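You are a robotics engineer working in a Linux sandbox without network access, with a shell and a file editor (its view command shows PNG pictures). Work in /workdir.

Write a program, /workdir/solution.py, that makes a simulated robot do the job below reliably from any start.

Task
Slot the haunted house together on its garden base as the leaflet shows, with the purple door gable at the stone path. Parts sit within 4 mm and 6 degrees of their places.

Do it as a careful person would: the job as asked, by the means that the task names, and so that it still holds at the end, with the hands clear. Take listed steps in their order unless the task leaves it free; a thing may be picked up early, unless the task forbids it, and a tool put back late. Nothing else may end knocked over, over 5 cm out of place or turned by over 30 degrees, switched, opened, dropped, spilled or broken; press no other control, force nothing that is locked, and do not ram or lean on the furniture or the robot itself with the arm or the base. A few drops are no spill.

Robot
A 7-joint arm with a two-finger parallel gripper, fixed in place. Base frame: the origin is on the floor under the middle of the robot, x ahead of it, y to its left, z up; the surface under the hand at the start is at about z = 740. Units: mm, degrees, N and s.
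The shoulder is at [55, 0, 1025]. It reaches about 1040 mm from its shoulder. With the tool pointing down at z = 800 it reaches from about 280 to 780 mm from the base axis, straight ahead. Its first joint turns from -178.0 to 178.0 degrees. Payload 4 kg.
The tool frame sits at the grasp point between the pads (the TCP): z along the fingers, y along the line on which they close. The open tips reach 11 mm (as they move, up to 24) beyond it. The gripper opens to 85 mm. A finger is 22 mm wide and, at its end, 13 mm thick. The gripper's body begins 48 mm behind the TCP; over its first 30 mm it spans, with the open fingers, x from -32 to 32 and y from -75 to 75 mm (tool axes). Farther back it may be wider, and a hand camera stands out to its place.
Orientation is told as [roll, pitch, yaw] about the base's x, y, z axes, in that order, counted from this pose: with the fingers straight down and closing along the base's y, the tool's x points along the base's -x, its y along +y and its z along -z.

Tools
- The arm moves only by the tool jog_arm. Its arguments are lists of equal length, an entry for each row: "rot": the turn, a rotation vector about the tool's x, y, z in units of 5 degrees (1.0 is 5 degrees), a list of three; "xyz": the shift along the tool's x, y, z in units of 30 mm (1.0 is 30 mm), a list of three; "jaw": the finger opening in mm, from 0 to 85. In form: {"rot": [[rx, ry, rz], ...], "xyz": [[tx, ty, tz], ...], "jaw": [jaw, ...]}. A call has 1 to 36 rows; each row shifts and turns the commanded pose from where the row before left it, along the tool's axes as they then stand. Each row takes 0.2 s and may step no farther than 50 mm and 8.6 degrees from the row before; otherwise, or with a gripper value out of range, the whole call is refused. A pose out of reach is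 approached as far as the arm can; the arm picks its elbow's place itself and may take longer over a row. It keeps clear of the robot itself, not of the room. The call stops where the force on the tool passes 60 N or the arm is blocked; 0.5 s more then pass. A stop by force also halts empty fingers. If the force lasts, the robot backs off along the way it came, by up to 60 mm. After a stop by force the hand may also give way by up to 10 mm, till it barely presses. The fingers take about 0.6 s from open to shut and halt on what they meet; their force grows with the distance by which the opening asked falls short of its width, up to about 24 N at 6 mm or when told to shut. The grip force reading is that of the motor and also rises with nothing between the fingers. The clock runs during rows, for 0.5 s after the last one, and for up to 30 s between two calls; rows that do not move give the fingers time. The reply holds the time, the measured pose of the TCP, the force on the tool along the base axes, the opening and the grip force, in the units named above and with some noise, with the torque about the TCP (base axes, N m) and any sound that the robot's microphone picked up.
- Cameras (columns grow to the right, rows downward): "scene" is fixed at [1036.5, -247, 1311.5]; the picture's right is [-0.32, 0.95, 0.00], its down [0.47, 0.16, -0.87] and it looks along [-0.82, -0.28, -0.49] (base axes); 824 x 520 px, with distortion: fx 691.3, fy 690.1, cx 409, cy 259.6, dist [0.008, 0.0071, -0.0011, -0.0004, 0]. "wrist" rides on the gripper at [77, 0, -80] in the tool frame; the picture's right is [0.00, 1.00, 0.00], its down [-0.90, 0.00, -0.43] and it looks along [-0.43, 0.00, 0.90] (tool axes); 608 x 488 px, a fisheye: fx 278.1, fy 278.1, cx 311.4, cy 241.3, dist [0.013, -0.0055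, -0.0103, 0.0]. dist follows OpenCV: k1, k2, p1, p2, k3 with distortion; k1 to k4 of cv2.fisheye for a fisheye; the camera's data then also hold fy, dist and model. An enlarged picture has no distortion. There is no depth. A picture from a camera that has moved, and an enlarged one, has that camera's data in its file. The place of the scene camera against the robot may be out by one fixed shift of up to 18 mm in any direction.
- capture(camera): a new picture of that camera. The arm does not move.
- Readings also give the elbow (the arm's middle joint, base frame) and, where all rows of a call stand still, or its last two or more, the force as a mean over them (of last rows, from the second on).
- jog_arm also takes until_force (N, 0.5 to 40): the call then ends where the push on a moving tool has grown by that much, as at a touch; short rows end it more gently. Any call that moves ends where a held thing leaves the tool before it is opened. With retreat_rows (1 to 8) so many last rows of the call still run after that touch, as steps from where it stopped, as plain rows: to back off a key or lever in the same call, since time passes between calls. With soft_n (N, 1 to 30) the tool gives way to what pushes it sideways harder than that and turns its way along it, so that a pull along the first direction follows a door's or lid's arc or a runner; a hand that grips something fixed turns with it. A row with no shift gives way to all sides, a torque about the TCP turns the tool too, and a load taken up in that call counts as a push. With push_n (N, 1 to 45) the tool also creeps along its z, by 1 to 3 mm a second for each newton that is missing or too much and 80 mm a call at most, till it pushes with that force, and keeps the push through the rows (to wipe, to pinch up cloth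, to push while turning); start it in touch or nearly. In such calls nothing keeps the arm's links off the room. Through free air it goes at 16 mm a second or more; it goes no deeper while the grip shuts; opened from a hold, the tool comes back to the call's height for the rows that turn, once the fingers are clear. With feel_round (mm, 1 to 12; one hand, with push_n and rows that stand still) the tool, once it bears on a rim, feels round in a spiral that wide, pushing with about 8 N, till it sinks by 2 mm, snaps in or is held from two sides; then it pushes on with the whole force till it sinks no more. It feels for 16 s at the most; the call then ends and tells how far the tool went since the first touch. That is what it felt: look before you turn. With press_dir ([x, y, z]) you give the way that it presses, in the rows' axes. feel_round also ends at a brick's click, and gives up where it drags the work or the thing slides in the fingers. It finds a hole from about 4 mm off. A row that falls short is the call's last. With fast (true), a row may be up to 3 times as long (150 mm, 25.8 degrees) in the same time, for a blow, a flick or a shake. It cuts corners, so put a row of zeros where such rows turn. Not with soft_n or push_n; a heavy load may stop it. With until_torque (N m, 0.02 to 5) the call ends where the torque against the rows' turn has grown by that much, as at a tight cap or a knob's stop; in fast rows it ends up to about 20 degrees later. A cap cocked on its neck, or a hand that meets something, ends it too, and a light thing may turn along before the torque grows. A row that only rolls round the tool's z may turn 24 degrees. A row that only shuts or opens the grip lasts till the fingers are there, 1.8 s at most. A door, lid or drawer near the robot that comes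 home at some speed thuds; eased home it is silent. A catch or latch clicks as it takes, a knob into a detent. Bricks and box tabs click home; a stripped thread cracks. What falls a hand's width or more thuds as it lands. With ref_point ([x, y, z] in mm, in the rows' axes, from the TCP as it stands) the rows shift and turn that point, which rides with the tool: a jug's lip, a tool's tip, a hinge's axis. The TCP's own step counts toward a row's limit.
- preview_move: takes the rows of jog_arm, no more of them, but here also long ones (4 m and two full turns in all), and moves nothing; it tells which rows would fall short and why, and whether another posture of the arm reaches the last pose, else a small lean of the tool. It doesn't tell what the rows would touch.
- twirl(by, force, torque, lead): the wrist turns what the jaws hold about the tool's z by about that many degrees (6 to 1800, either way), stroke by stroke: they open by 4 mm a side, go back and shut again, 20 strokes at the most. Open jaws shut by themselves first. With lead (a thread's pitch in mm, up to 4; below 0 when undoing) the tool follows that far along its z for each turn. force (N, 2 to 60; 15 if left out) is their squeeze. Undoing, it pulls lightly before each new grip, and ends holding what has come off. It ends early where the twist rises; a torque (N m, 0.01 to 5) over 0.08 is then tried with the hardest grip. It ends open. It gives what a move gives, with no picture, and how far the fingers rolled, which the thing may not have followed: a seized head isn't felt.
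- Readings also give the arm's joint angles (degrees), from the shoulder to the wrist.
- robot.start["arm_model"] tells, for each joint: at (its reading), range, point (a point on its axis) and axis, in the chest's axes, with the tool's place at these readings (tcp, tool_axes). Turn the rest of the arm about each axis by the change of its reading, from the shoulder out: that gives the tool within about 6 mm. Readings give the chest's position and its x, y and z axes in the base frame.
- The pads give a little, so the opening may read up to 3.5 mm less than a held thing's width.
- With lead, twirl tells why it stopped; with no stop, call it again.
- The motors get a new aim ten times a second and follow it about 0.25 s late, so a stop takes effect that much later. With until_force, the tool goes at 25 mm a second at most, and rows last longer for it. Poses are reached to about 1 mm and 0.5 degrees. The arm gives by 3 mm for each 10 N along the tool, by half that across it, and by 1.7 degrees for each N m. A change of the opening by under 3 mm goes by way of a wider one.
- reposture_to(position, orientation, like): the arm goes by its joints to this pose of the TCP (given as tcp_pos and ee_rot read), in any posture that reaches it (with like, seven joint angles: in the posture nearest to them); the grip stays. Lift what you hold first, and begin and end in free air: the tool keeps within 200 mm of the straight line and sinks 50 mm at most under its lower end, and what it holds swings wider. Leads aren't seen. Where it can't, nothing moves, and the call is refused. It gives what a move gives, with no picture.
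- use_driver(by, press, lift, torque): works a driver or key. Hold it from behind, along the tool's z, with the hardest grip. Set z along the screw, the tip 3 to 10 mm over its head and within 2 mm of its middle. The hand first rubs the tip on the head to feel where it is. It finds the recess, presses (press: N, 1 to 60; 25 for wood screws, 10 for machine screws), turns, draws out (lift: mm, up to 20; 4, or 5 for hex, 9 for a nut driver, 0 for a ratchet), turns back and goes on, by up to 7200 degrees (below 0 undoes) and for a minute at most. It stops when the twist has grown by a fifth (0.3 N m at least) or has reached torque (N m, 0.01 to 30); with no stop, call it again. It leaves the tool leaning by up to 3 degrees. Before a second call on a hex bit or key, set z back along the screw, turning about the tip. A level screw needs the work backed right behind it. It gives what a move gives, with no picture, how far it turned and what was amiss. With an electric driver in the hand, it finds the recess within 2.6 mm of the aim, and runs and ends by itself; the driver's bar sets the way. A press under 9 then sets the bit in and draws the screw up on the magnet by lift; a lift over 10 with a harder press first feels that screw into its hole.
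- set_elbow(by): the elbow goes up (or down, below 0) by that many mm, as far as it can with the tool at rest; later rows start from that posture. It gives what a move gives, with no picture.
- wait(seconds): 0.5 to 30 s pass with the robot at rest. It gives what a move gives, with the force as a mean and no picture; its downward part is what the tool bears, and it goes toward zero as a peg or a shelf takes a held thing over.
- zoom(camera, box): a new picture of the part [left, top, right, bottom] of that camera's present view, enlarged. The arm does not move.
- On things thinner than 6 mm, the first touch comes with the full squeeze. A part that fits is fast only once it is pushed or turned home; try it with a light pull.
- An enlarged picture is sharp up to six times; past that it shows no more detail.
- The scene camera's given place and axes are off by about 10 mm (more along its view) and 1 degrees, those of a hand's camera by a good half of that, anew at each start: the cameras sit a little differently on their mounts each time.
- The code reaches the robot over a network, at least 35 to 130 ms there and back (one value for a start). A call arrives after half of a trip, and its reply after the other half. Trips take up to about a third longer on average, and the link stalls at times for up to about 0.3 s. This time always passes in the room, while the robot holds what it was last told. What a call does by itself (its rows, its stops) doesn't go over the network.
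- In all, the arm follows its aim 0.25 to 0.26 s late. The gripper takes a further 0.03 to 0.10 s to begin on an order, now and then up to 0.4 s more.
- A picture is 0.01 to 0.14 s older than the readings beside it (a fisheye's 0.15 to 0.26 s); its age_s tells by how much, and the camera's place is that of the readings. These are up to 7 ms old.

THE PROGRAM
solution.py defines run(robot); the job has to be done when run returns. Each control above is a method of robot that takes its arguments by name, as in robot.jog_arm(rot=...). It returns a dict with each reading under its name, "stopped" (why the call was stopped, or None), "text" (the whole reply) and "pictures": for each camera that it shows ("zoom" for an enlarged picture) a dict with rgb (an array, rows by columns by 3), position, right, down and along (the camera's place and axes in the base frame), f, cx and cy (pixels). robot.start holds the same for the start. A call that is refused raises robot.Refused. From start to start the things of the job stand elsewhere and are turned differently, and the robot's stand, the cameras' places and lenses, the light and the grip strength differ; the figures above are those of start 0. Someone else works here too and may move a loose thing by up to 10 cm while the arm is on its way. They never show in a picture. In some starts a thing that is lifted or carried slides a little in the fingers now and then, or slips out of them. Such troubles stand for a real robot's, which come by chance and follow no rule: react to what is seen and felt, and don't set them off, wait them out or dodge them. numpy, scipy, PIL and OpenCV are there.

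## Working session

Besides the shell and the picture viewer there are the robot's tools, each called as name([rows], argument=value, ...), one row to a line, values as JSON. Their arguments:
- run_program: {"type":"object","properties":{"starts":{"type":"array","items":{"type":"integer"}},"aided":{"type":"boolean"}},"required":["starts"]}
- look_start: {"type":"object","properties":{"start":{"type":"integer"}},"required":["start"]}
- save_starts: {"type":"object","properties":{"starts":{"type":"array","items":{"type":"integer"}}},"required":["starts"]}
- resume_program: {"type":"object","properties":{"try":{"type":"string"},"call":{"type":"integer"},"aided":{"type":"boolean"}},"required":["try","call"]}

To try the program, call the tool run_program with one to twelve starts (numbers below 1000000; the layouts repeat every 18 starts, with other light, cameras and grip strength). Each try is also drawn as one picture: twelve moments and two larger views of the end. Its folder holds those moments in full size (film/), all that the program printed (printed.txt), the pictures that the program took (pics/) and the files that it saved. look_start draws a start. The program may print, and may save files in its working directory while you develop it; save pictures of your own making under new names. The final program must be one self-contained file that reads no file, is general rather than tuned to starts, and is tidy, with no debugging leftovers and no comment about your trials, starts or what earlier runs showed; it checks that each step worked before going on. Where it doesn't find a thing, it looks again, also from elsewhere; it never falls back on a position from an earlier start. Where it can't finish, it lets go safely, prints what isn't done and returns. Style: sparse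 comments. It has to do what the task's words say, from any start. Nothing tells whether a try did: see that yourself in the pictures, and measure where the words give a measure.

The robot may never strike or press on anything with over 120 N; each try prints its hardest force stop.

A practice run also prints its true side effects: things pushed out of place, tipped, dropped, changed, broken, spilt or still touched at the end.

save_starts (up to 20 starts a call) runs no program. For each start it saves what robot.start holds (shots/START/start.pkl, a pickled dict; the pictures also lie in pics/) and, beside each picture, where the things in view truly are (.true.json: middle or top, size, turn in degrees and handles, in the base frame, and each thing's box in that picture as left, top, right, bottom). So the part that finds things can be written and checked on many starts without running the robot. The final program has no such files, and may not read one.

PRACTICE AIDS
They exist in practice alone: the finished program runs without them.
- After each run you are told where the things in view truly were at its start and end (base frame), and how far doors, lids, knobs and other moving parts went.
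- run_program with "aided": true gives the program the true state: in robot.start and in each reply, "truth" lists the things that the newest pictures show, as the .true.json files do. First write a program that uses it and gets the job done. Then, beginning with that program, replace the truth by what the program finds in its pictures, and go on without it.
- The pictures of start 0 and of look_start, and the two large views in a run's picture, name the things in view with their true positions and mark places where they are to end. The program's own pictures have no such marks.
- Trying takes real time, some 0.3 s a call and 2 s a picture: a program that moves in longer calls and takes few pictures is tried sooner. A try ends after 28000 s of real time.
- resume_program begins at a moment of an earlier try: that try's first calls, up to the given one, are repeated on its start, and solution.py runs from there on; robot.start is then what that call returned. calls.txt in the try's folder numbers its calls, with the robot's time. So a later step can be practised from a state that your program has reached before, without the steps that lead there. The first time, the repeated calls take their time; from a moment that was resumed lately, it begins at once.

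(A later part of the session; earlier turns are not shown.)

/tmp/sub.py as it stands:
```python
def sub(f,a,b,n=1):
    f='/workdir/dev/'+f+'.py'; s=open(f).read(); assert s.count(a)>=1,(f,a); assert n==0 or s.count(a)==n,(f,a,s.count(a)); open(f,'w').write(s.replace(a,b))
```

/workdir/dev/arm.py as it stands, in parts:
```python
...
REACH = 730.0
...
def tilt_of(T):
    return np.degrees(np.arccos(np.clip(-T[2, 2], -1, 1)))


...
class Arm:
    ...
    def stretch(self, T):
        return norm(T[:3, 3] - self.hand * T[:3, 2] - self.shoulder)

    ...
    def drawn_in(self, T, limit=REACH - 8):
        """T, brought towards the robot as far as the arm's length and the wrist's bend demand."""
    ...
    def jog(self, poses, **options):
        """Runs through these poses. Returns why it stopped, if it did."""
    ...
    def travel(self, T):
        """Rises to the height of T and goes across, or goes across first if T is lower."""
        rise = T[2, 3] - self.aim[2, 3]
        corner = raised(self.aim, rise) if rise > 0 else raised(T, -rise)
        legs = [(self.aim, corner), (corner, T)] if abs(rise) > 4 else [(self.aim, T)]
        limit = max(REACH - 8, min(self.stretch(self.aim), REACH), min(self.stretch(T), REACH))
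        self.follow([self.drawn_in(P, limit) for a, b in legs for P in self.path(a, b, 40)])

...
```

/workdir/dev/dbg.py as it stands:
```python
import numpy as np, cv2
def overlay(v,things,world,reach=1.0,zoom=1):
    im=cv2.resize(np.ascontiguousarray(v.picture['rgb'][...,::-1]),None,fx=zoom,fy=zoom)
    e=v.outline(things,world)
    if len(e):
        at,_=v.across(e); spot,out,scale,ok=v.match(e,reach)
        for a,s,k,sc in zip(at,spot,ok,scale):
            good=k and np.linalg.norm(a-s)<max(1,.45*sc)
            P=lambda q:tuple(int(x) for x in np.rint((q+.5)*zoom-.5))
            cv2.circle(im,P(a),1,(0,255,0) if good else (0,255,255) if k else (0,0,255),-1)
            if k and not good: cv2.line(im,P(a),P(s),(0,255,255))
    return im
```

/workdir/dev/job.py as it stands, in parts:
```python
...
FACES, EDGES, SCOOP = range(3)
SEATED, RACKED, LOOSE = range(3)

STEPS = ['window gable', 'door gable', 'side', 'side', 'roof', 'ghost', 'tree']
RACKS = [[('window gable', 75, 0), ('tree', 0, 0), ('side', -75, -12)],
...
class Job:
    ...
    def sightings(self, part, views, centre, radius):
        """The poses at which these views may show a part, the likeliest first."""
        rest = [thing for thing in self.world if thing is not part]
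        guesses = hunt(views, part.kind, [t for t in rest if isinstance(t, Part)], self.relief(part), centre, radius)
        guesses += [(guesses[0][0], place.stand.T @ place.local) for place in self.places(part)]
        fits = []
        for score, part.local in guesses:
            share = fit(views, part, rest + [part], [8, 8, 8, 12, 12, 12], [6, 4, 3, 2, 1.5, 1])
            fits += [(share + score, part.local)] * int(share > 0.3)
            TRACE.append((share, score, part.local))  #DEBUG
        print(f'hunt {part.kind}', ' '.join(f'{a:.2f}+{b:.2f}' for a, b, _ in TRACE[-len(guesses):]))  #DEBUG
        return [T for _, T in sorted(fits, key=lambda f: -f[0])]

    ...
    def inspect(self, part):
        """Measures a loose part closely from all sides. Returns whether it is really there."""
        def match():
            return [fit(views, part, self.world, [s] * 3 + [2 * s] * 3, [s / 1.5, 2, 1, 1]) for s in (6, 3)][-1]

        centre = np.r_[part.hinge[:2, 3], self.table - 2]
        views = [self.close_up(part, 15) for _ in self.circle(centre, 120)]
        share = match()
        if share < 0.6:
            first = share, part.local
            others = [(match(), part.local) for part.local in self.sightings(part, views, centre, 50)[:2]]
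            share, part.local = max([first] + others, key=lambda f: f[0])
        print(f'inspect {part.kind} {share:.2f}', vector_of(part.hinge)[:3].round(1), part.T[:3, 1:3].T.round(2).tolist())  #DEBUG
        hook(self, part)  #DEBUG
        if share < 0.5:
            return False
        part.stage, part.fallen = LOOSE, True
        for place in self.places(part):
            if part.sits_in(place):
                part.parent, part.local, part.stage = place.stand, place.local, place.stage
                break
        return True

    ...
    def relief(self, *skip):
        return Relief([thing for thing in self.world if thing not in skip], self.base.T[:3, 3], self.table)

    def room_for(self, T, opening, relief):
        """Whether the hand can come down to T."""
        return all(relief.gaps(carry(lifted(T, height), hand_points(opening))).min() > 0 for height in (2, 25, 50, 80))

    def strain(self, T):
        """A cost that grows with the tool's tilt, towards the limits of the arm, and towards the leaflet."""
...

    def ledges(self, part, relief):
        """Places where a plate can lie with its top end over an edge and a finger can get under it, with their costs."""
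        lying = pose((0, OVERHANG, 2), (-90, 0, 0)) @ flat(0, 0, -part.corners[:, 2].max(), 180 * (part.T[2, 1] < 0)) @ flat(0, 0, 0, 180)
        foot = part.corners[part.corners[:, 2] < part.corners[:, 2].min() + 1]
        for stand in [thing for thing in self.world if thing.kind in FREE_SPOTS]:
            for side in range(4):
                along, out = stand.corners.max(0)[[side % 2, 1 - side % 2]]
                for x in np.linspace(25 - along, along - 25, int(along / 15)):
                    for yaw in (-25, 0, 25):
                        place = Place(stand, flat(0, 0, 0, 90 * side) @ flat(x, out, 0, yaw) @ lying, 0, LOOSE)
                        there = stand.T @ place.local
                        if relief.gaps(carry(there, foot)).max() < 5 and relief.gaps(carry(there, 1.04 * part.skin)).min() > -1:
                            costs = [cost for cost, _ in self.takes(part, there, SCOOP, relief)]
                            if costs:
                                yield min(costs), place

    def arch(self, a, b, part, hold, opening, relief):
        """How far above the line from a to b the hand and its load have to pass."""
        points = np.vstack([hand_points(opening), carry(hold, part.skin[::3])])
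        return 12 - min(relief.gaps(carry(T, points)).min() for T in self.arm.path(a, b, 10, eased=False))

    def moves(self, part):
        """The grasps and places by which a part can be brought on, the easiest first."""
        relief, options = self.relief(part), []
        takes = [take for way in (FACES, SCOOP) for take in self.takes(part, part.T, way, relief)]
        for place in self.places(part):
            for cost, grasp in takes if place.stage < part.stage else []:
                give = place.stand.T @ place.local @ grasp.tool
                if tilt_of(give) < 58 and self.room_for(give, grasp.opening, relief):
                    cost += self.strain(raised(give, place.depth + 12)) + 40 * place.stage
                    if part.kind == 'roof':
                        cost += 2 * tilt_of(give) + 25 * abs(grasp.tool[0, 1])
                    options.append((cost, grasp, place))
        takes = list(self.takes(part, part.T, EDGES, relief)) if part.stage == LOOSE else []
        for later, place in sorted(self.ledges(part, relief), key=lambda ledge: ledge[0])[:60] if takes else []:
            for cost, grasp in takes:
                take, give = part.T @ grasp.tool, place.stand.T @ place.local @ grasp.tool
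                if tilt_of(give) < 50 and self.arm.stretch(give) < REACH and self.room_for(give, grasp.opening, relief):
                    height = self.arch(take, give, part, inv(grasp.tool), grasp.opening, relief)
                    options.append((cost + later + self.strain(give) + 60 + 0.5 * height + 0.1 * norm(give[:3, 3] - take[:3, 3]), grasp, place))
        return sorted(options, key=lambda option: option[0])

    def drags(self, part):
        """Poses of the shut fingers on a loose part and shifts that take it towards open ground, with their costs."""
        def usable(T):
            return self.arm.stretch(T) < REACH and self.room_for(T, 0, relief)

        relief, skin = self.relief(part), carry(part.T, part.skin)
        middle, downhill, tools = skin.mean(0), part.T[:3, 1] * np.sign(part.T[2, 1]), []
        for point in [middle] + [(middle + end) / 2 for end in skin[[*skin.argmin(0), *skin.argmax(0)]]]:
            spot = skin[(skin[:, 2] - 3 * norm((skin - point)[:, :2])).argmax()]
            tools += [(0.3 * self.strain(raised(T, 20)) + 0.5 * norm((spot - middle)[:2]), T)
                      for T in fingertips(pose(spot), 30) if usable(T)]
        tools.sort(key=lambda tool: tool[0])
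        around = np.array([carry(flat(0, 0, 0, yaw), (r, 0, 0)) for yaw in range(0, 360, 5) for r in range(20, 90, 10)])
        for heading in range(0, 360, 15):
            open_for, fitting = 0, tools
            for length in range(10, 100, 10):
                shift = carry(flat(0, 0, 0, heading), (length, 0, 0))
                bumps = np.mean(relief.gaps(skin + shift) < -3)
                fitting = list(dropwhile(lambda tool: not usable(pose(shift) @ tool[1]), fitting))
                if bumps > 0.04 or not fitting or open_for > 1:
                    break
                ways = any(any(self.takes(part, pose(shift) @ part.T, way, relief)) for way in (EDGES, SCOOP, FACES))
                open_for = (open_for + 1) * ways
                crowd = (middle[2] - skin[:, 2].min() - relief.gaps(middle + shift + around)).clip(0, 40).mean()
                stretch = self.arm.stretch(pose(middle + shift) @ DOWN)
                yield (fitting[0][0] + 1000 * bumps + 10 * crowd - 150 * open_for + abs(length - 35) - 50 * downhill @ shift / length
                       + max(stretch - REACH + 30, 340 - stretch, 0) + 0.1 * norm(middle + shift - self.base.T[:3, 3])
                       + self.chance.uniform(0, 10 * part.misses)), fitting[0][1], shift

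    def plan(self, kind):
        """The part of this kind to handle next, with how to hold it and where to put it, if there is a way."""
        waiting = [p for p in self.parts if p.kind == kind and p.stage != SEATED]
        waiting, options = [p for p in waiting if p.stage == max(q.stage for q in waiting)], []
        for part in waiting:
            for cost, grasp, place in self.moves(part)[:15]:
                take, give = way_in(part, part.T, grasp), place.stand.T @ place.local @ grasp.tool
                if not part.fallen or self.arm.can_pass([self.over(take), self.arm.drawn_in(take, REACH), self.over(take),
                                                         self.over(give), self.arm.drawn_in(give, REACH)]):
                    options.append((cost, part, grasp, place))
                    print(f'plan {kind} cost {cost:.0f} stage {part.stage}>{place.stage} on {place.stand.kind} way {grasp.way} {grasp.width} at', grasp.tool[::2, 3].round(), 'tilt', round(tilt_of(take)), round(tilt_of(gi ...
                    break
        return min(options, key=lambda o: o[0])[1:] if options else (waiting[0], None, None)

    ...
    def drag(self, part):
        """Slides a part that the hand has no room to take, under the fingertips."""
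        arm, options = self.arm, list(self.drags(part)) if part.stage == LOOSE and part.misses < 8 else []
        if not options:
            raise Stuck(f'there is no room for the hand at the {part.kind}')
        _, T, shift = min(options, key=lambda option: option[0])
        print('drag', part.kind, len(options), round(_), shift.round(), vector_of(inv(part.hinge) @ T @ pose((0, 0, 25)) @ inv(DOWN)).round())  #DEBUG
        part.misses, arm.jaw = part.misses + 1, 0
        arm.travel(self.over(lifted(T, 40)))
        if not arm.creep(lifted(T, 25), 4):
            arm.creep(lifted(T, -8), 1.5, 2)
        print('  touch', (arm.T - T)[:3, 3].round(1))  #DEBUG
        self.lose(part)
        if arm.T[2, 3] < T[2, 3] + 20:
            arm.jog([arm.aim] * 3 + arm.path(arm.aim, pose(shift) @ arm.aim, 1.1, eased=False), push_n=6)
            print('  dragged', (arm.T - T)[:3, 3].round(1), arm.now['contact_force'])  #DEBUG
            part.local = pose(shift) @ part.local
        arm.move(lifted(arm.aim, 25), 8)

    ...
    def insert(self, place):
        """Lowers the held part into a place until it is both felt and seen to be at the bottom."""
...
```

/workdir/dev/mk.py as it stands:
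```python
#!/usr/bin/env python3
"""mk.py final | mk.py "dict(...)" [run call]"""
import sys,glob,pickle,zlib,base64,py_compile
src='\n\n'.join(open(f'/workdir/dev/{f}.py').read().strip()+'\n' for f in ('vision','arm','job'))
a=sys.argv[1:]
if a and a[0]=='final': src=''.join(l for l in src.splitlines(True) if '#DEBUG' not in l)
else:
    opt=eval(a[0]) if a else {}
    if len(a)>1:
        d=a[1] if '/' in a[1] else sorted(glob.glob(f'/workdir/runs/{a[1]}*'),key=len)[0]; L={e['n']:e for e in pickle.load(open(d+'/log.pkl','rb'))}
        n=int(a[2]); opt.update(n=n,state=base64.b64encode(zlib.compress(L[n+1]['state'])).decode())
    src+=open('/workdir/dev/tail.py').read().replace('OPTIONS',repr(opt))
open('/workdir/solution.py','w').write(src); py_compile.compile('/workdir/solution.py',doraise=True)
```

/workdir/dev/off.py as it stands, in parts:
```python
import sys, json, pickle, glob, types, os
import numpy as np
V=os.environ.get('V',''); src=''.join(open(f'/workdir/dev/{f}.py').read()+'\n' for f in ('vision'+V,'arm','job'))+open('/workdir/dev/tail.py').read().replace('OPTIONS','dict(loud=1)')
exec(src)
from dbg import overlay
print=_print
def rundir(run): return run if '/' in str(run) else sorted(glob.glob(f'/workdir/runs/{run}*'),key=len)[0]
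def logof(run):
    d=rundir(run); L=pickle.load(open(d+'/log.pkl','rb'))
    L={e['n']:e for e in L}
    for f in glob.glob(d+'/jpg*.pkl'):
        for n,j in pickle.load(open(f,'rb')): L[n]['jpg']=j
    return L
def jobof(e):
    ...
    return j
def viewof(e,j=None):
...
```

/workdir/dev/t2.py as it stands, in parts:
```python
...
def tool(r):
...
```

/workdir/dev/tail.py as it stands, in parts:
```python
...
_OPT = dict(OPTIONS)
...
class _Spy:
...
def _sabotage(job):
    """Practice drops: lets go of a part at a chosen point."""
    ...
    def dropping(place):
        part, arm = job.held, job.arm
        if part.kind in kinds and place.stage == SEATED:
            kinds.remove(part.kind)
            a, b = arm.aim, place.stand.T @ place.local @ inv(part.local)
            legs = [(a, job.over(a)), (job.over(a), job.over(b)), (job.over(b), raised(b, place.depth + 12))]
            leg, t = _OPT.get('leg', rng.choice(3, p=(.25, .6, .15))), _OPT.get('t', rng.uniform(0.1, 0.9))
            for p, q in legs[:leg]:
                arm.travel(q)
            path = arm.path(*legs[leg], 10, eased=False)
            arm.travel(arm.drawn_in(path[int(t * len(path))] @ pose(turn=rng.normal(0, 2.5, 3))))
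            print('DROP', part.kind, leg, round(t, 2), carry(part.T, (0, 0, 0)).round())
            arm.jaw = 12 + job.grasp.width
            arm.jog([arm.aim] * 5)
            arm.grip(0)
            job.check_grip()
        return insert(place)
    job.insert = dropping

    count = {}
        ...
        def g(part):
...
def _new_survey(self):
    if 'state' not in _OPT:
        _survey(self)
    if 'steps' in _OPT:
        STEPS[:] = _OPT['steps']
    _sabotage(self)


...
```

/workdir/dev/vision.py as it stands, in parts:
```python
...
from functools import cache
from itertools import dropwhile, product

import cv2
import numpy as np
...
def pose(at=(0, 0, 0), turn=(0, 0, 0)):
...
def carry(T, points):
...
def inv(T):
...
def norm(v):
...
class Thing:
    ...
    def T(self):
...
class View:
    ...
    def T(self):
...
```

View /workdir/dev/m.png

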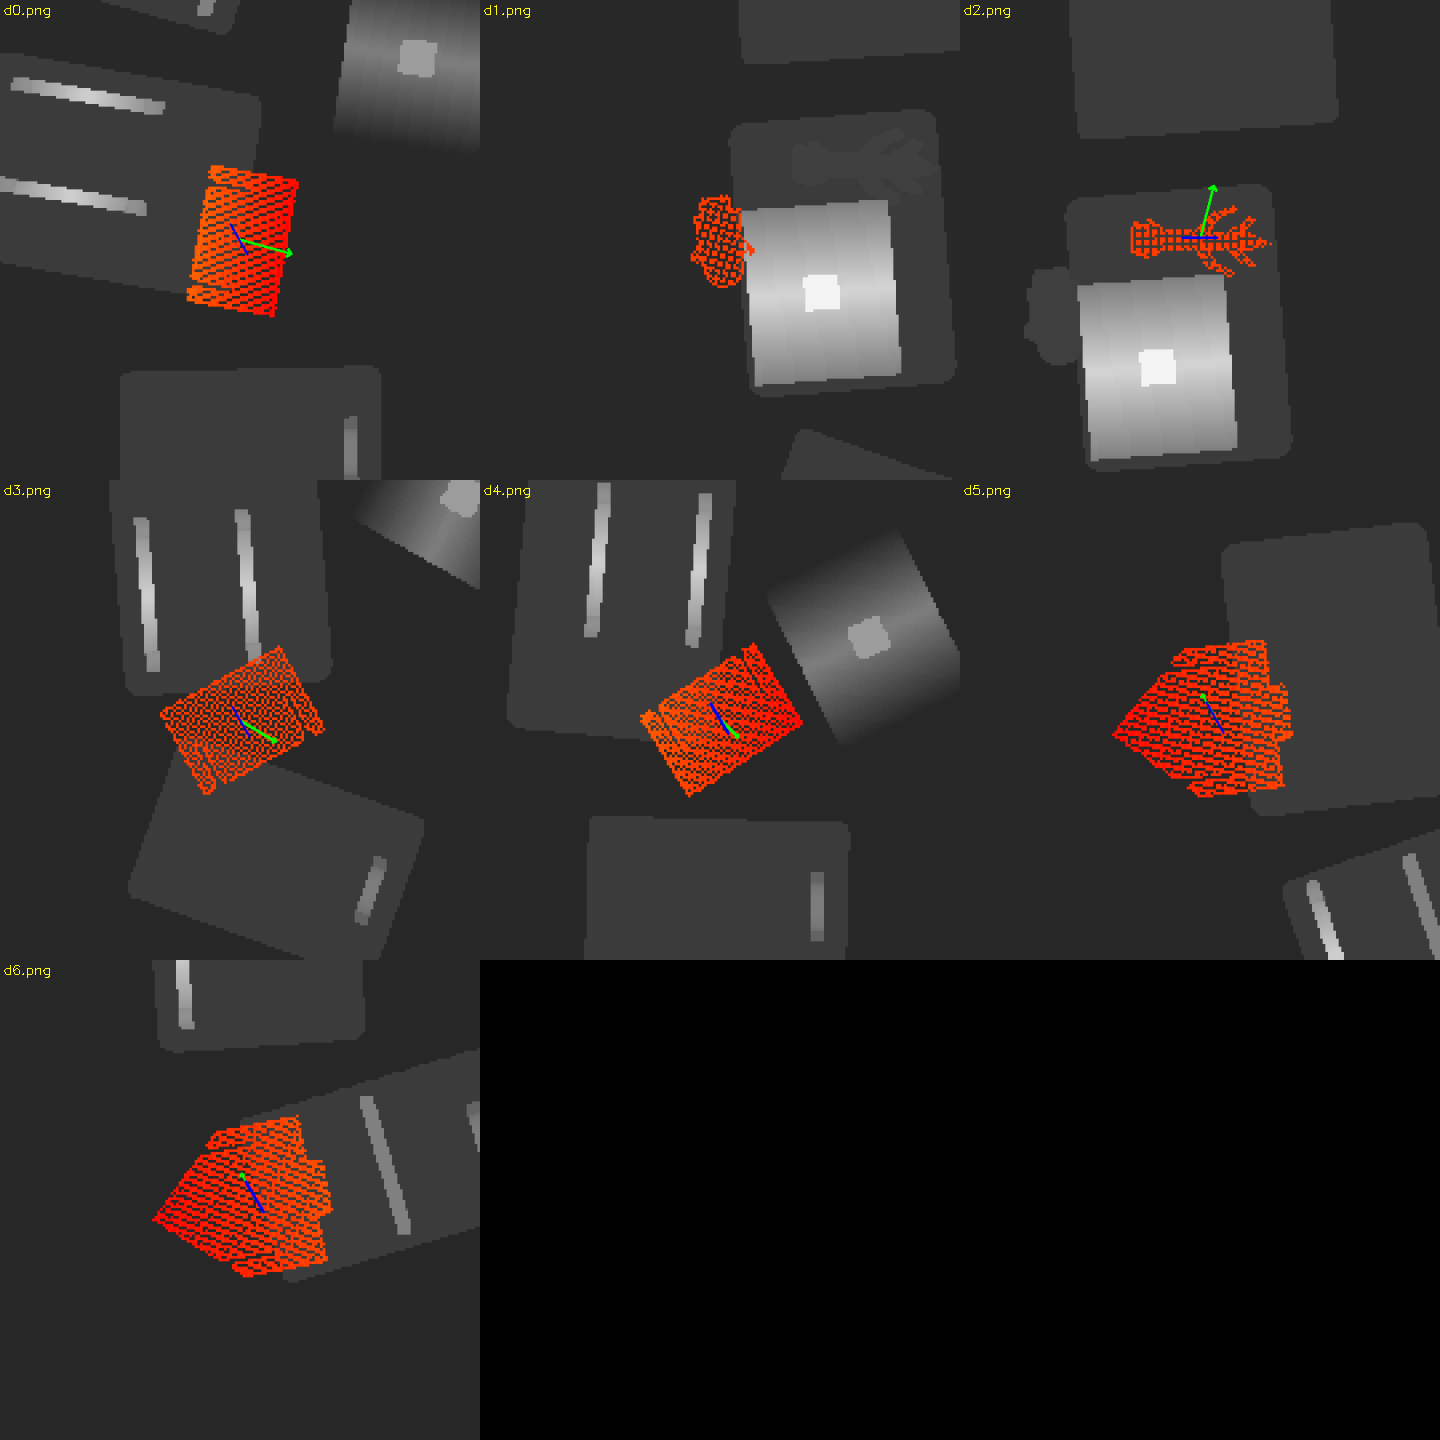

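```bash
cd /workdir; export OMP_NUM_THREADS=1; cat > /tmp/e.py <<'E'
exec(open('/tmp/sub.py').read())
sub('job','''    def ledges(self, part, relief):
        """Places where a plate can lie with its top end over an edge and a finger can get under it, with their costs."""
''','''    def ledges(self, part, way, relief):
        """Places where a plate can lie with its top end over an edge and be taken in this way, with their costs."""
''')
sub('job','self.takes(part, there, SCOOP, relief)]','self.takes(part, there, way, relief)]')
sub('job','''        takes = list(self.takes(part, part.T, EDGES, relief)) if part.stage == LOOSE else []
        for later, place in sorted(self.ledges(part, relief), key=lambda ledge: ledge[0])[:60] if takes else []:
            for cost, grasp in takes:
                take, give = part.T @ grasp.tool, place.stand.T @ place.local @ grasp.tool
                if tilt_of(give) < 50 and self.arm.stretch(give) < REACH and self.room_for(give, grasp.opening, relief):
                    height = self.arch(take, give, part, inv(grasp.tool), grasp.opening, relief)
                    options.append((cost + later + self.strain(give) + 60 + 0.5 * height + 0.1 * norm(give[:3, 3] - take[:3, 3]), grasp, place))
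        return sorted(options, key=lambda option: option[0])
''','''        if part.stage == LOOSE:
            options += self.lays(part, SCOOP, relief)
            options = options or list(self.lays(part, EDGES, relief))
        return sorted(options, key=COST)
''')
sub('job','''    def moves(self, part):
''','''    def lays(self, part, way, relief):
        """The holds by the edges, and the ledges, by which a lying plate can be got ready to be taken in this way."""
        takes = sorted(self.takes(part, part.T, EDGES, relief), key=COST)[:24]
        for later, place in sorted(self.ledges(part, way, relief), key=COST)[:60] if takes else []:
            for cost, grasp in takes:
                take, give = part.T @ grasp.tool, place.stand.T @ place.local @ grasp.tool
                if tilt_of(give) < 50 and self.arm.stretch(give) < REACH and self.room_for(give, grasp.opening, relief):
                    detour = 0.5 * self.arch(take, give, part, inv(grasp.tool), grasp.opening, relief) + 0.1 * norm((give - take)[:3, 3])
                    yield cost + later + self.strain(give) + detour + 60, grasp, place

    def moves(self, part):
''')
sub('job','tools.sort(key=lambda tool: tool[0])','tools.sort(key=COST)')
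sub('job','min(options, key=lambda option: option[0])','min(options, key=COST)')
sub('job','min(options, key=lambda o: o[0])','min(options, key=COST)')
sub('job','SEATED, RACKED, LOOSE = range(3)\n','SEATED, RACKED, LOOSE = range(3)\nCOST = SCORE = itemgetter(0)\n')
sub('job','sorted(fits, key=lambda f: -f[0])','sorted(fits, key=SCORE, reverse=True)')
sub('job','key=lambda f: f[0]','key=SCORE',2)
sub('vision','from itertools import dropwhile, product\n','from itertools import dropwhile, product\nfrom operator import itemgetter\n')
sub('tail','''            for p, q in legs[:leg]:
                arm.travel(q)
            path = arm.path(*legs[leg], 10, eased=False)
            arm.travel(arm.drawn_in(path[int(t * len(path))] @ pose(turn=rng.normal(0, 2.5, 3))))
            print('DROP', part.kind, leg, round(t, 2), carry(part.T, (0, 0, 0)).round())
            arm.jaw = 12 + job.grasp.width
            arm.jog([arm.aim] * 5)
''','''            for p, q in legs[:leg]:
                arm.travel(q)
            p, q = legs[leg]
            out = np.r_[(q[:2, 3] - arm.shoulder[:2]) / norm(q[:2, 3] - arm.shoulder[:2]), 0] * _OPT.get('out', 0)
            path = [arm.drawn_in(P) for P in arm.path(arm.aim, pose(out) @ q @ pose(turn=rng.normal(0, 2.5, 3)), 40)]
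            k = int(t * len(path))
            rows = arm.rows(path[:k + 3])
            rows['jaw'][k:] = [12.0 + job.grasp.width] * len(rows['jaw'][k:])
            arm.now, arm.aim, arm.jaw = job.robot.jog_arm(**rows), path[:k + 3][-1], 12 + job.grasp.width
            print('DROP', part.kind, leg, round(t, 2), carry(part.T, (0, 0, 0)).round())
            arm.jog([arm.aim] * 3)
''')
sub('tail','''    _sabotage(self)
''','''    globals().update(_OPT.get('globals', {}))
    _sabotage(self)
''')
E
python3 /tmp/e.py; cat > dev/t19.py <<'E'
import sys,time; sys.path.insert(0,'/workdir/dev')
from off import *
a=sys.argv[1:]; L=logof(a[0])
for n in a[1:]:
    j=jobof(L[int(n)+1])
    for p in j.parts:
        if p.stage!=LOOSE or p not in j.world: continue
        t=time.time(); r=j.relief(p); tk=sorted(j.takes(p,p.T,EDGES,r),key=COST)
        print(n,p.kind,'takes',[(round(c),g.width,round(tilt_of(p.T@g.tool))) for c,g in tk[:6]],len(tk),'scoop lays',len(list(j.lays(p,SCOOP,r))),'edge lays',len(list(j.lays(p,EDGES,r))),round(time.time()-t,1))
E
python3 dev/t19.py 021_start123 68 91 137 206 229 378 401 424 447 470 516 562
```

```text
68 window gable takes [(52, 40, 19), (71, 79.4, 19), (97, 40, 35), (103, 79.4, 35), (112, 40, 19), (142, 79.4, 19)] 8 scoop lays 6 edge lays 214 10.3
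91 window gable takes [(68, 40, 21), (87, 79.4, 21), (117, 40, 37), (126, 79.4, 37), (861, 40, 21), (923, 79.4, 21)] 8 scoop lays 6 edge lays 215 10.2
137 window gable takes [(94, 79.4, 21), (101, 40, 21), (109, 40, 21), (141, 79.4, 21), (159, 40, 37), (172, 79.4, 37)] 8 scoop lays 4 edge lays 226 10.7
206 window gable takes [(68, 79.4, 23), (84, 70.9, 22), (86, 40, 23), (127, 79.4, 38), (172, 70.9, 22), (178, 79.4, 38)] 12 scoop lays 24 edge lays 320 10.5
229 window gable takes [(21, 40, 0), (35, 40, 0), (75, 70.9, 0), (84, 70.9, 44), (86, 79.4, 28), (114, 79.4, 44)] 16 scoop lays 59 edge lays 554 16.9
378 door gable takes [(50, 40, 17), (87, 40, 17), (98, 79.4, 33), (136, 79.4, 17), (187, 79.4, 17)] 5 scoop lays 2 edge lays 32 3.6
401 door gable takes [(67, 40, 19), (89, 79.4, 19), (94, 40, 19), (116, 40, 35), (124, 79.4, 35), (138, 79.4, 19)] 8 scoop lays 4 edge lays 49 3.4
424 door gable takes [(78, 40, 36), (83, 40, 20), (107, 40, 20)] 3 scoop lays 3 edge lays 24 3.7
447 door gable takes [(71, 79.4, 30), (86, 79.4, 46), (104, 40, 30), (107, 79.4, 30)] 4 scoop lays 1 edge lays 23 3.4
470 door gable takes [(85, 79.4, 44), (108, 79.4, 28), (119, 40, 28), (134, 79.4, 28)] 4 scoop lays 1 edge lays 23 3.5
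516 door gable takes [(82, 40, 44), (112, 79.4, 28), (130, 79.4, 28), (151, 40, 28), (226, 79.4, 44)] 5 scoop lays 2 edge lays 30 3.1
562 door gable takes [(89, 79.4, 45), (90, 40, 45), (179, 79.4, 29), (192, 79.4, 29)] 4 scoop lays 1 edge lays 22 2.9
```

```bash
cd /workdir; export OMP_NUM_THREADS=1; cat > /tmp/e.py <<'E'
exec(open('/tmp/sub.py').read())
sub('job','''            options = options or list(self.lays(part, EDGES, relief))
''','''            options += self.lays(part, EDGES, relief) if all(cost > 300 for cost, *_ in options) else []
''')
sub('job','self.strain(give) + detour + 60, grasp','self.strain(give) + detour + (60 if way == SCOOP else 220), grasp')
E
python3 /tmp/e.py; python3 dev/mk.py "dict(drops=['window gable','door gable'],one='only',leg=1,out=40,t=0.7,globals=dict(EDGE_LEANS=(28,-28,44,-44)))"
```

```text
(no output)
```

run_program(starts=[141,142,148,149,143,136,140,159], aided=true)

```text
start 141: the program ran to its end; ended at 348 s after 174 calls; force stops 0; side effects: none; picture: runs/023_start141/film.png
truly, at the start (base frame, mm): garden base middle [262.0, -656.0, 748.0], turned -168.0 degrees; door gable middle [522.0, -638.0, 811.0], turned -161.0 degrees; window gable middle [50.0, -631.0, 811.0], turned 178.0 degrees; bare tree middle [53.0, -557.0, 796.0], turned 178.0 degrees; ghost middle [473.0, -496.0, 778.0], turned -161.0 degrees; house side middle [498.0, -567.0, 779.0], turned -161.0 degrees; house side middle [56.0, -482.0, 779.0], turned 178.0 degrees; house roof middle [242.0, -446.0, 789.0], turned -19.0 degrees; slotted block middle [53.0, -557.0, 748.0], turned 178.0 degrees; short leg middle [-254.0, -681.0, 775.0], turned 0.0 degrees; short leg middle [-254.0, -727.0, 775.0], turned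 0.0 degrees; long leg middle [-246.0, -773.0, 777.0], turned 0.0 degrees
truly, at the end (base frame, mm): garden base middle [261.0, -628.0, 748.0], turned -167.0 degrees; door gable middle [522.0, -638.0, 811.0], turned -161.0 degrees; window gable middle [301.0, -677.0, 811.0], turned 13.0 degrees; bare tree middle [58.0, -554.0, 796.0], turned 180.0 degrees; ghost middle [473.0, -496.0, 778.0], turned -161.0 degrees; house side middle [498.0, -567.0, 779.0], turned -161.0 degrees; house side middle [59.0, -479.0, 779.0], turned 180.0 degrees; house roof middle [242.0, -446.0, 789.0], turned -19.0 degrees; slotted block middle [58.0, -554.0, 748.0], turned 180.0 degrees; slotted block middle [498.0, -567.0, 748.0], turned -161.0 degrees
[38 85s] DROP window gable 1 0.7 [ 289. -627.  901.]
[40 87s] Setback: the window gable slipped
[93 200s] Setback: the grip missed the window gable
[174 348s] The house is together.
real 523 cpu 92

start 142: the program ran to its end; ended at 252 s after 116 calls; force stops 0; side effects: none; picture: runs/023_start142/film.png
truly, at the start (base frame, mm): garden base middle [266.0, -669.0, 748.0], turned -170.0 degrees; door gable middle [459.0, -625.0, 811.0], turned 159.0 degrees; window gable middle [52.0, -687.0, 811.0], turned 180.0 degrees; bare tree middle [52.0, -612.0, 796.0], turned 180.0 degrees; ghost middle [512.0, -484.0, 778.0], turned 159.0 degrees; house side middle [485.0, -555.0, 779.0], turned 159.0 degrees; house side middle [52.0, -537.0, 779.0], turned 180.0 degrees; house roof middle [296.0, -475.0, 789.0], turned -164.0 degrees; slotted block middle [52.0, -612.0, 748.0], turned 180.0 degrees
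truly, at the end (base frame, mm): garden base middle [261.0, -631.0, 748.0], turned -171.0 degrees; door gable middle [459.0, -625.0, 811.0], turned 159.0 degrees; window gable middle [298.0, -682.0, 811.0], turned 9.0 degrees; bare tree middle [52.0, -612.0, 796.0], turned -180.0 degrees; ghost middle [512.0, -484.0, 778.0], turned 159.0 degrees; house side middle [485.0, -555.0, 779.0], turned 159.0 degrees; house side middle [52.0, -537.0, 779.0], turned -180.0 degrees; house roof middle [296.0, -475.0, 789.0], turned -164.0 degrees; slotted block middle [52.0, -612.0, 748.0], turned -180.0 degrees; slotted block middle [485.0, -555.0, 748.0], turned 159.0 degrees
[39 93s] DROP window gable 1 0.7 [ 292. -650.  902.]
[41 95s] Setback: the window gable slipped
[116 252s] The house is together.
real 416 cpu 74

start 148: the program ran to its end; ended at 401 s after 187 calls; force stops 0; side effects: none; picture: runs/023_start148/film.png
truly, at the start (base frame, mm): garden base middle [219.0, -609.0, 748.0], turned -172.0 degrees; door gable middle [441.0, -598.0, 811.0], turned -172.0 degrees; window gable middle [14.0, -714.0, 811.0], turned 177.0 degrees; bare tree middle [18.0, -639.0, 796.0], turned 177.0 degrees; ghost middle [421.0, -449.0, 778.0], turned -172.0 degrees; house side middle [431.0, -523.0, 779.0], turned -172.0 degrees; house side middle [22.0, -565.0, 779.0], turned 177.0 degrees; house roof middle [237.0, -435.0, 789.0], turned 18.0 degrees; slotted block middle [18.0, -639.0, 748.0], turned 177.0 degrees
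truly, at the end (base frame, mm): garden base middle [219.0, -609.0, 748.0], turned -173.0 degrees; door gable middle [244.0, -586.0, 811.0], turned -173.0 degrees; window gable middle [254.0, -661.0, 811.0], turned -173.0 degrees; bare tree middle [18.0, -637.0, 796.0], turned 177.0 degrees; ghost middle [421.0, -449.0, 778.0], turned -172.0 degrees; house side middle [431.0, -523.0, 779.0], turned -172.0 degrees; house side middle [22.0, -562.0, 779.0], turned 177.0 degrees; house roof middle [237.0, -435.0, 789.0], turned 18.0 degrees; slotted block middle [18.0, -637.0, 748.0], turned 177.0 degrees; slotted block middle [431.0, -523.0, 748.0], turned -172.0 degrees
[83 156s] DROP door gable 1 0.7 [ 256. -629.  904.]
[85 159s] Setback: the door gable slipped
[187 401s] The house is together.
real 592 cpu 109

start 149: the program ran to its end; ended at 477 s after 208 calls; force stops 0; side effects: none; picture: runs/023_start149/film.png
truly, at the start (base frame, mm): garden base middle [221.0, -617.0, 748.0], turned -175.0 degrees; door gable middle [420.0, -647.0, 811.0], turned 160.0 degrees; window gable middle [16.0, -671.0, 811.0], turned -176.0 degrees; bare tree middle [11.0, -597.0, 796.0], turned -176.0 degrees; ghost middle [471.0, -506.0, 778.0], turned 160.0 degrees; house side middle [445.0, -576.0, 779.0], turned 160.0 degrees; house side middle [6.0, -522.0, 779.0], turned -176.0 degrees; house roof middle [174.0, -435.0, 789.0], turned -119.0 degrees; slotted block middle [11.0, -597.0, 748.0], turned -176.0 degrees; short leg middle [-304.0, -681.0, 775.0], turned 0.0 degrees
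truly, at the end (base frame, mm): garden base middle [238.0, -647.0, 748.0], turned -176.0 degrees; door gable middle [420.0, -647.0, 811.0], turned 160.0 degrees; window gable middle [270.0, -700.0, 811.0], turned 4.0 degrees; bare tree middle [11.0, -596.0, 796.0], turned -176.0 degrees; ghost middle [471.0, -506.0, 778.0], turned 160.0 degrees; house side middle [445.0, -576.0, 779.0], turned 160.0 degrees; house side middle [6.0, -521.0, 779.0], turned -176.0 degrees; house roof middle [174.0, -435.0, 789.0], turned -119.0 degrees; slotted block middle [11.0, -596.0, 748.0], turned -176.0 degrees; slotted block middle [445.0, -576.0, 748.0], turned 160.0 degrees; leaflet middle [221.0, -888.0, 873.0], turned 159.0 degrees
[26 59s] DROP window gable 1 0.7 [ 256. -663.  902.]
[28 62s] Setback: the window gable slipped
[54 130s] Setback: the grip missed the window gable
[115 267s] Setback: the place of the window gable is out of reach
[208 477s] The house is together.
real 649 cpu 125

start 143: the program ran to its end; ended at 928 s after 391 calls; force stops 0; side effects: none; picture: runs/023_start143/film.png
truly, at the start (base frame, mm): garden base middle [204.0, -652.0, 748.0], turned 174.0 degrees; door gable middle [408.0, -631.0, 811.0], turned 161.0 degrees; window gable middle [19.0, -675.0, 811.0], turned -176.0 degrees; bare tree middle [14.0, -600.0, 796.0], turned -176.0 degrees; ghost middle [457.0, -490.0, 778.0], turned 161.0 degrees; house side middle [432.0, -560.0, 779.0], turned 161.0 degrees; house side middle [8.0, -525.0, 779.0], turned -176.0 degrees; house roof middle [243.0, -455.0, 789.0], turned -157.0 degrees; short leg middle [-304.0, -681.0, 775.0], turned 0.0 degrees; slotted block middle [14.0, -600.0, 748.0], turned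 -176.0 degrees; short leg middle [-304.0, -727.0, 775.0], turned 0.0 degrees; long leg middle [-296.0, -773.0, 777.0], turned 0.0 degrees; leg block middle [-300.0, -750.0, 751.0], turned 180.0 degrees
truly, at the end (base frame, mm): garden base middle [201.0, -748.0, 748.0], turned -176.0 degrees; door gable middle [188.0, -729.0, 758.0], turned -22.0 degrees; window gable middle [233.0, -802.0, 811.0], turned -176.0 degrees; bare tree middle [14.0, -600.0, 796.0], turned -176.0 degrees; ghost middle [457.0, -490.0, 778.0], turned 161.0 degrees; house side middle [432.0, -560.0, 779.0], turned 161.0 degrees; house side middle [8.0, -525.0, 779.0], turned -176.0 degrees; house roof middle [243.0, -455.0, 789.0], turned -157.0 degrees; slotted block middle [14.0, -600.0, 748.0], turned -176.0 degrees; slotted block middle [432.0, -560.0, 748.0], turned 161.0 degrees; leaflet middle [247.0, -925.0, 873.0], turned -168.0 degrees
[54 106s] DROP door gable 1 0.7 [ 231. -642.  904.]
[56 108s] Setback: the door gable slipped
[102 227s] Setback: the grip missed the door gable
[127 295s] Setback: the door gable slipped
[128 296s] Setback: the arm was stopped in row 3: the held thing left the tool; the commanded pose is now the measured one
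[153 365s] Setback: the grip missed the door gable
[178 430s] Setback: the grip missed the door gable
[208 504s] Setback: the arm was stopped in row 4: the held thing left the tool; the commanded pose is now the measured one
[238 577s] Setback: the arm was stopped in row 3: the held thing left the tool; the commanded pose is now the measured one
[284 689s] Setback: the grip missed the door gable
[358 845s] Setback: the grip missed the door gable
[387 918s] Setback: the arm was stopped in row 8: the held thing left the tool; the commanded pose is now the measured one
[389 922s] DROP gave up door gable
[389 922s] Setback: debug cap
[391 928s] The house is together.
real 1108 cpu 277

start 136: the program ran to its end; ended at 646 s after 296 calls; force stops 0; side effects: none; picture: runs/023_start136/film.png
truly, at the start (base frame, mm): garden base middle [189.0, -659.0, 748.0], turned -91.0 degrees; door gable middle [375.0, -615.0, 811.0], turned 151.0 degrees; window gable middle [20.0, -620.0, 811.0], turned -177.0 degrees; bare tree middle [16.0, -545.0, 796.0], turned -177.0 degrees; ghost middle [447.0, -484.0, 778.0], turned 151.0 degrees; house side middle [411.0, -550.0, 779.0], turned 151.0 degrees; house side middle [12.0, -470.0, 779.0], turned -177.0 degrees; house roof middle [209.0, -436.0, 789.0], turned 11.0 degrees; slotted block middle [411.0, -550.0, 748.0], turned 151.0 degrees; slotted block middle [16.0, -545.0, 748.0], turned -177.0 degrees
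truly, at the end (base frame, mm): garden base middle [191.0, -665.0, 748.0], turned -88.0 degrees; door gable middle [170.0, -638.0, 811.0], turned 92.0 degrees; window gable middle [246.0, -635.0, 811.0], turned -88.0 degrees; bare tree middle [16.0, -545.0, 796.0], turned -177.0 degrees; ghost middle [448.0, -484.0, 778.0], turned 151.0 degrees; house side middle [411.0, -549.0, 779.0], turned 151.0 degrees; house side middle [12.0, -470.0, 779.0], turned -177.0 degrees; house roof middle [210.0, -436.0, 789.0], turned 11.0 degrees; slotted block middle [16.0, -545.0, 748.0], turned -177.0 degrees; slotted block middle [411.0, -549.0, 748.0], turned 151.0 degrees; leaflet middle [229.0, -926.0, 873.0], turned -168.0 degrees
[53 112s] DROP door gable 1 0.7 [ 200. -623.  904.]
[55 114s] Setback: the door gable slipped
[80 180s] Setback: the grip missed the door gable
[103 241s] Setback: the grip missed the door gable
[127 299s] Setback: the grip missed the door gable
[221 490s] Setback: the grip missed the door gable
[296 646s] The house is together.
real 801 cpu 184

start 140: the program ran to its end; ended at 310 s after 157 calls; force stops 0; side effects: none; picture: runs/023_start140/film.png
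truly, at the start (base frame, mm): garden base middle [321.0, -604.0, 748.0], turned 97.0 degrees; door gable middle [536.0, -565.0, 811.0], turned 172.0 degrees; window gable middle [119.0, -618.0, 811.0], turned 179.0 degrees; bare tree middle [120.0, -543.0, 796.0], turned 179.0 degrees; ghost middle [557.0, -416.0, 778.0], turned 172.0 degrees; house side middle [546.0, -491.0, 779.0], turned 172.0 degrees; house side middle [122.0, -468.0, 779.0], turned 179.0 degrees; house roof middle [364.0, -399.0, 789.0], turned -74.0 degrees; slotted block middle [120.0, -543.0, 748.0], turned 179.0 degrees; short leg middle [-204.0, -631.0, 775.0], turned 0.0 degrees
truly, at the end (base frame, mm): garden base middle [323.0, -604.0, 748.0], turned 98.0 degrees; door gable middle [346.0, -629.0, 811.0], turned 98.0 degrees; window gable middle [271.0, -639.0, 811.0], turned 98.0 degrees; bare tree middle [120.0, -543.0, 796.0], turned 179.0 degrees; ghost middle [557.0, -415.0, 778.0], turned 172.0 degrees; house side middle [546.0, -490.0, 779.0], turned 172.0 degrees; house side middle [122.0, -468.0, 779.0], turned 179.0 degrees; house roof middle [364.0, -399.0, 789.0], turned -74.0 degrees; slotted block middle [120.0, -543.0, 748.0], turned 179.0 degrees; slotted block middle [546.0, -489.0, 748.0], turned 172.0 degrees; leaflet middle [273.0, -878.0, 873.0], turned -176.0 degrees
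[54 107s] DROP door gable 1 0.7 [ 373. -660.  904.]
[56 110s] Setback: the door gable slipped
[157 310s] The house is together.
real 459 cpu 73

start 159: the program ran to its end; ended at 284 s after 135 calls; force stops 0; side effects: none; picture: runs/023_start159/film.png
truly, at the start (base frame, mm): garden base middle [262.0, -656.0, 748.0], turned -168.0 degrees; door gable middle [522.0, -638.0, 811.0], turned -161.0 degrees; window gable middle [50.0, -631.0, 811.0], turned 178.0 degrees; bare tree middle [53.0, -557.0, 796.0], turned 178.0 degrees; ghost middle [473.0, -496.0, 778.0], turned -161.0 degrees; house side middle [498.0, -567.0, 779.0], turned -161.0 degrees; house side middle [56.0, -482.0, 779.0], turned 178.0 degrees; house roof middle [242.0, -446.0, 789.0], turned -19.0 degrees; slotted block middle [53.0, -557.0, 748.0], turned 178.0 degrees
truly, at the end (base frame, mm): garden base middle [300.0, -631.0, 748.0], turned -171.0 degrees; door gable middle [324.0, -607.0, 811.0], turned -171.0 degrees; window gable middle [336.0, -682.0, 811.0], turned -171.0 degrees; bare tree middle [53.0, -557.0, 796.0], turned 178.0 degrees; ghost middle [460.0, -462.0, 778.0], turned -165.0 degrees; house side middle [480.0, -534.0, 779.0], turned -165.0 degrees; house side middle [56.0, -482.0, 779.0], turned 178.0 degrees; house roof middle [242.0, -446.0, 789.0], turned -19.0 degrees; slotted block middle [53.0, -557.0, 748.0], turned 178.0 degrees; slotted block middle [480.0, -534.0, 748.0], turned -165.0 degrees; leaflet middle [256.0, -899.0, 873.0], turned 173.0 degrees
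[88 185s] DROP door gable 1 0.7 [ 342. -643.  903.]
[90 188s] Setback: the door gable slipped
[135 284s] The house is together.
real 452 cpu 73
```

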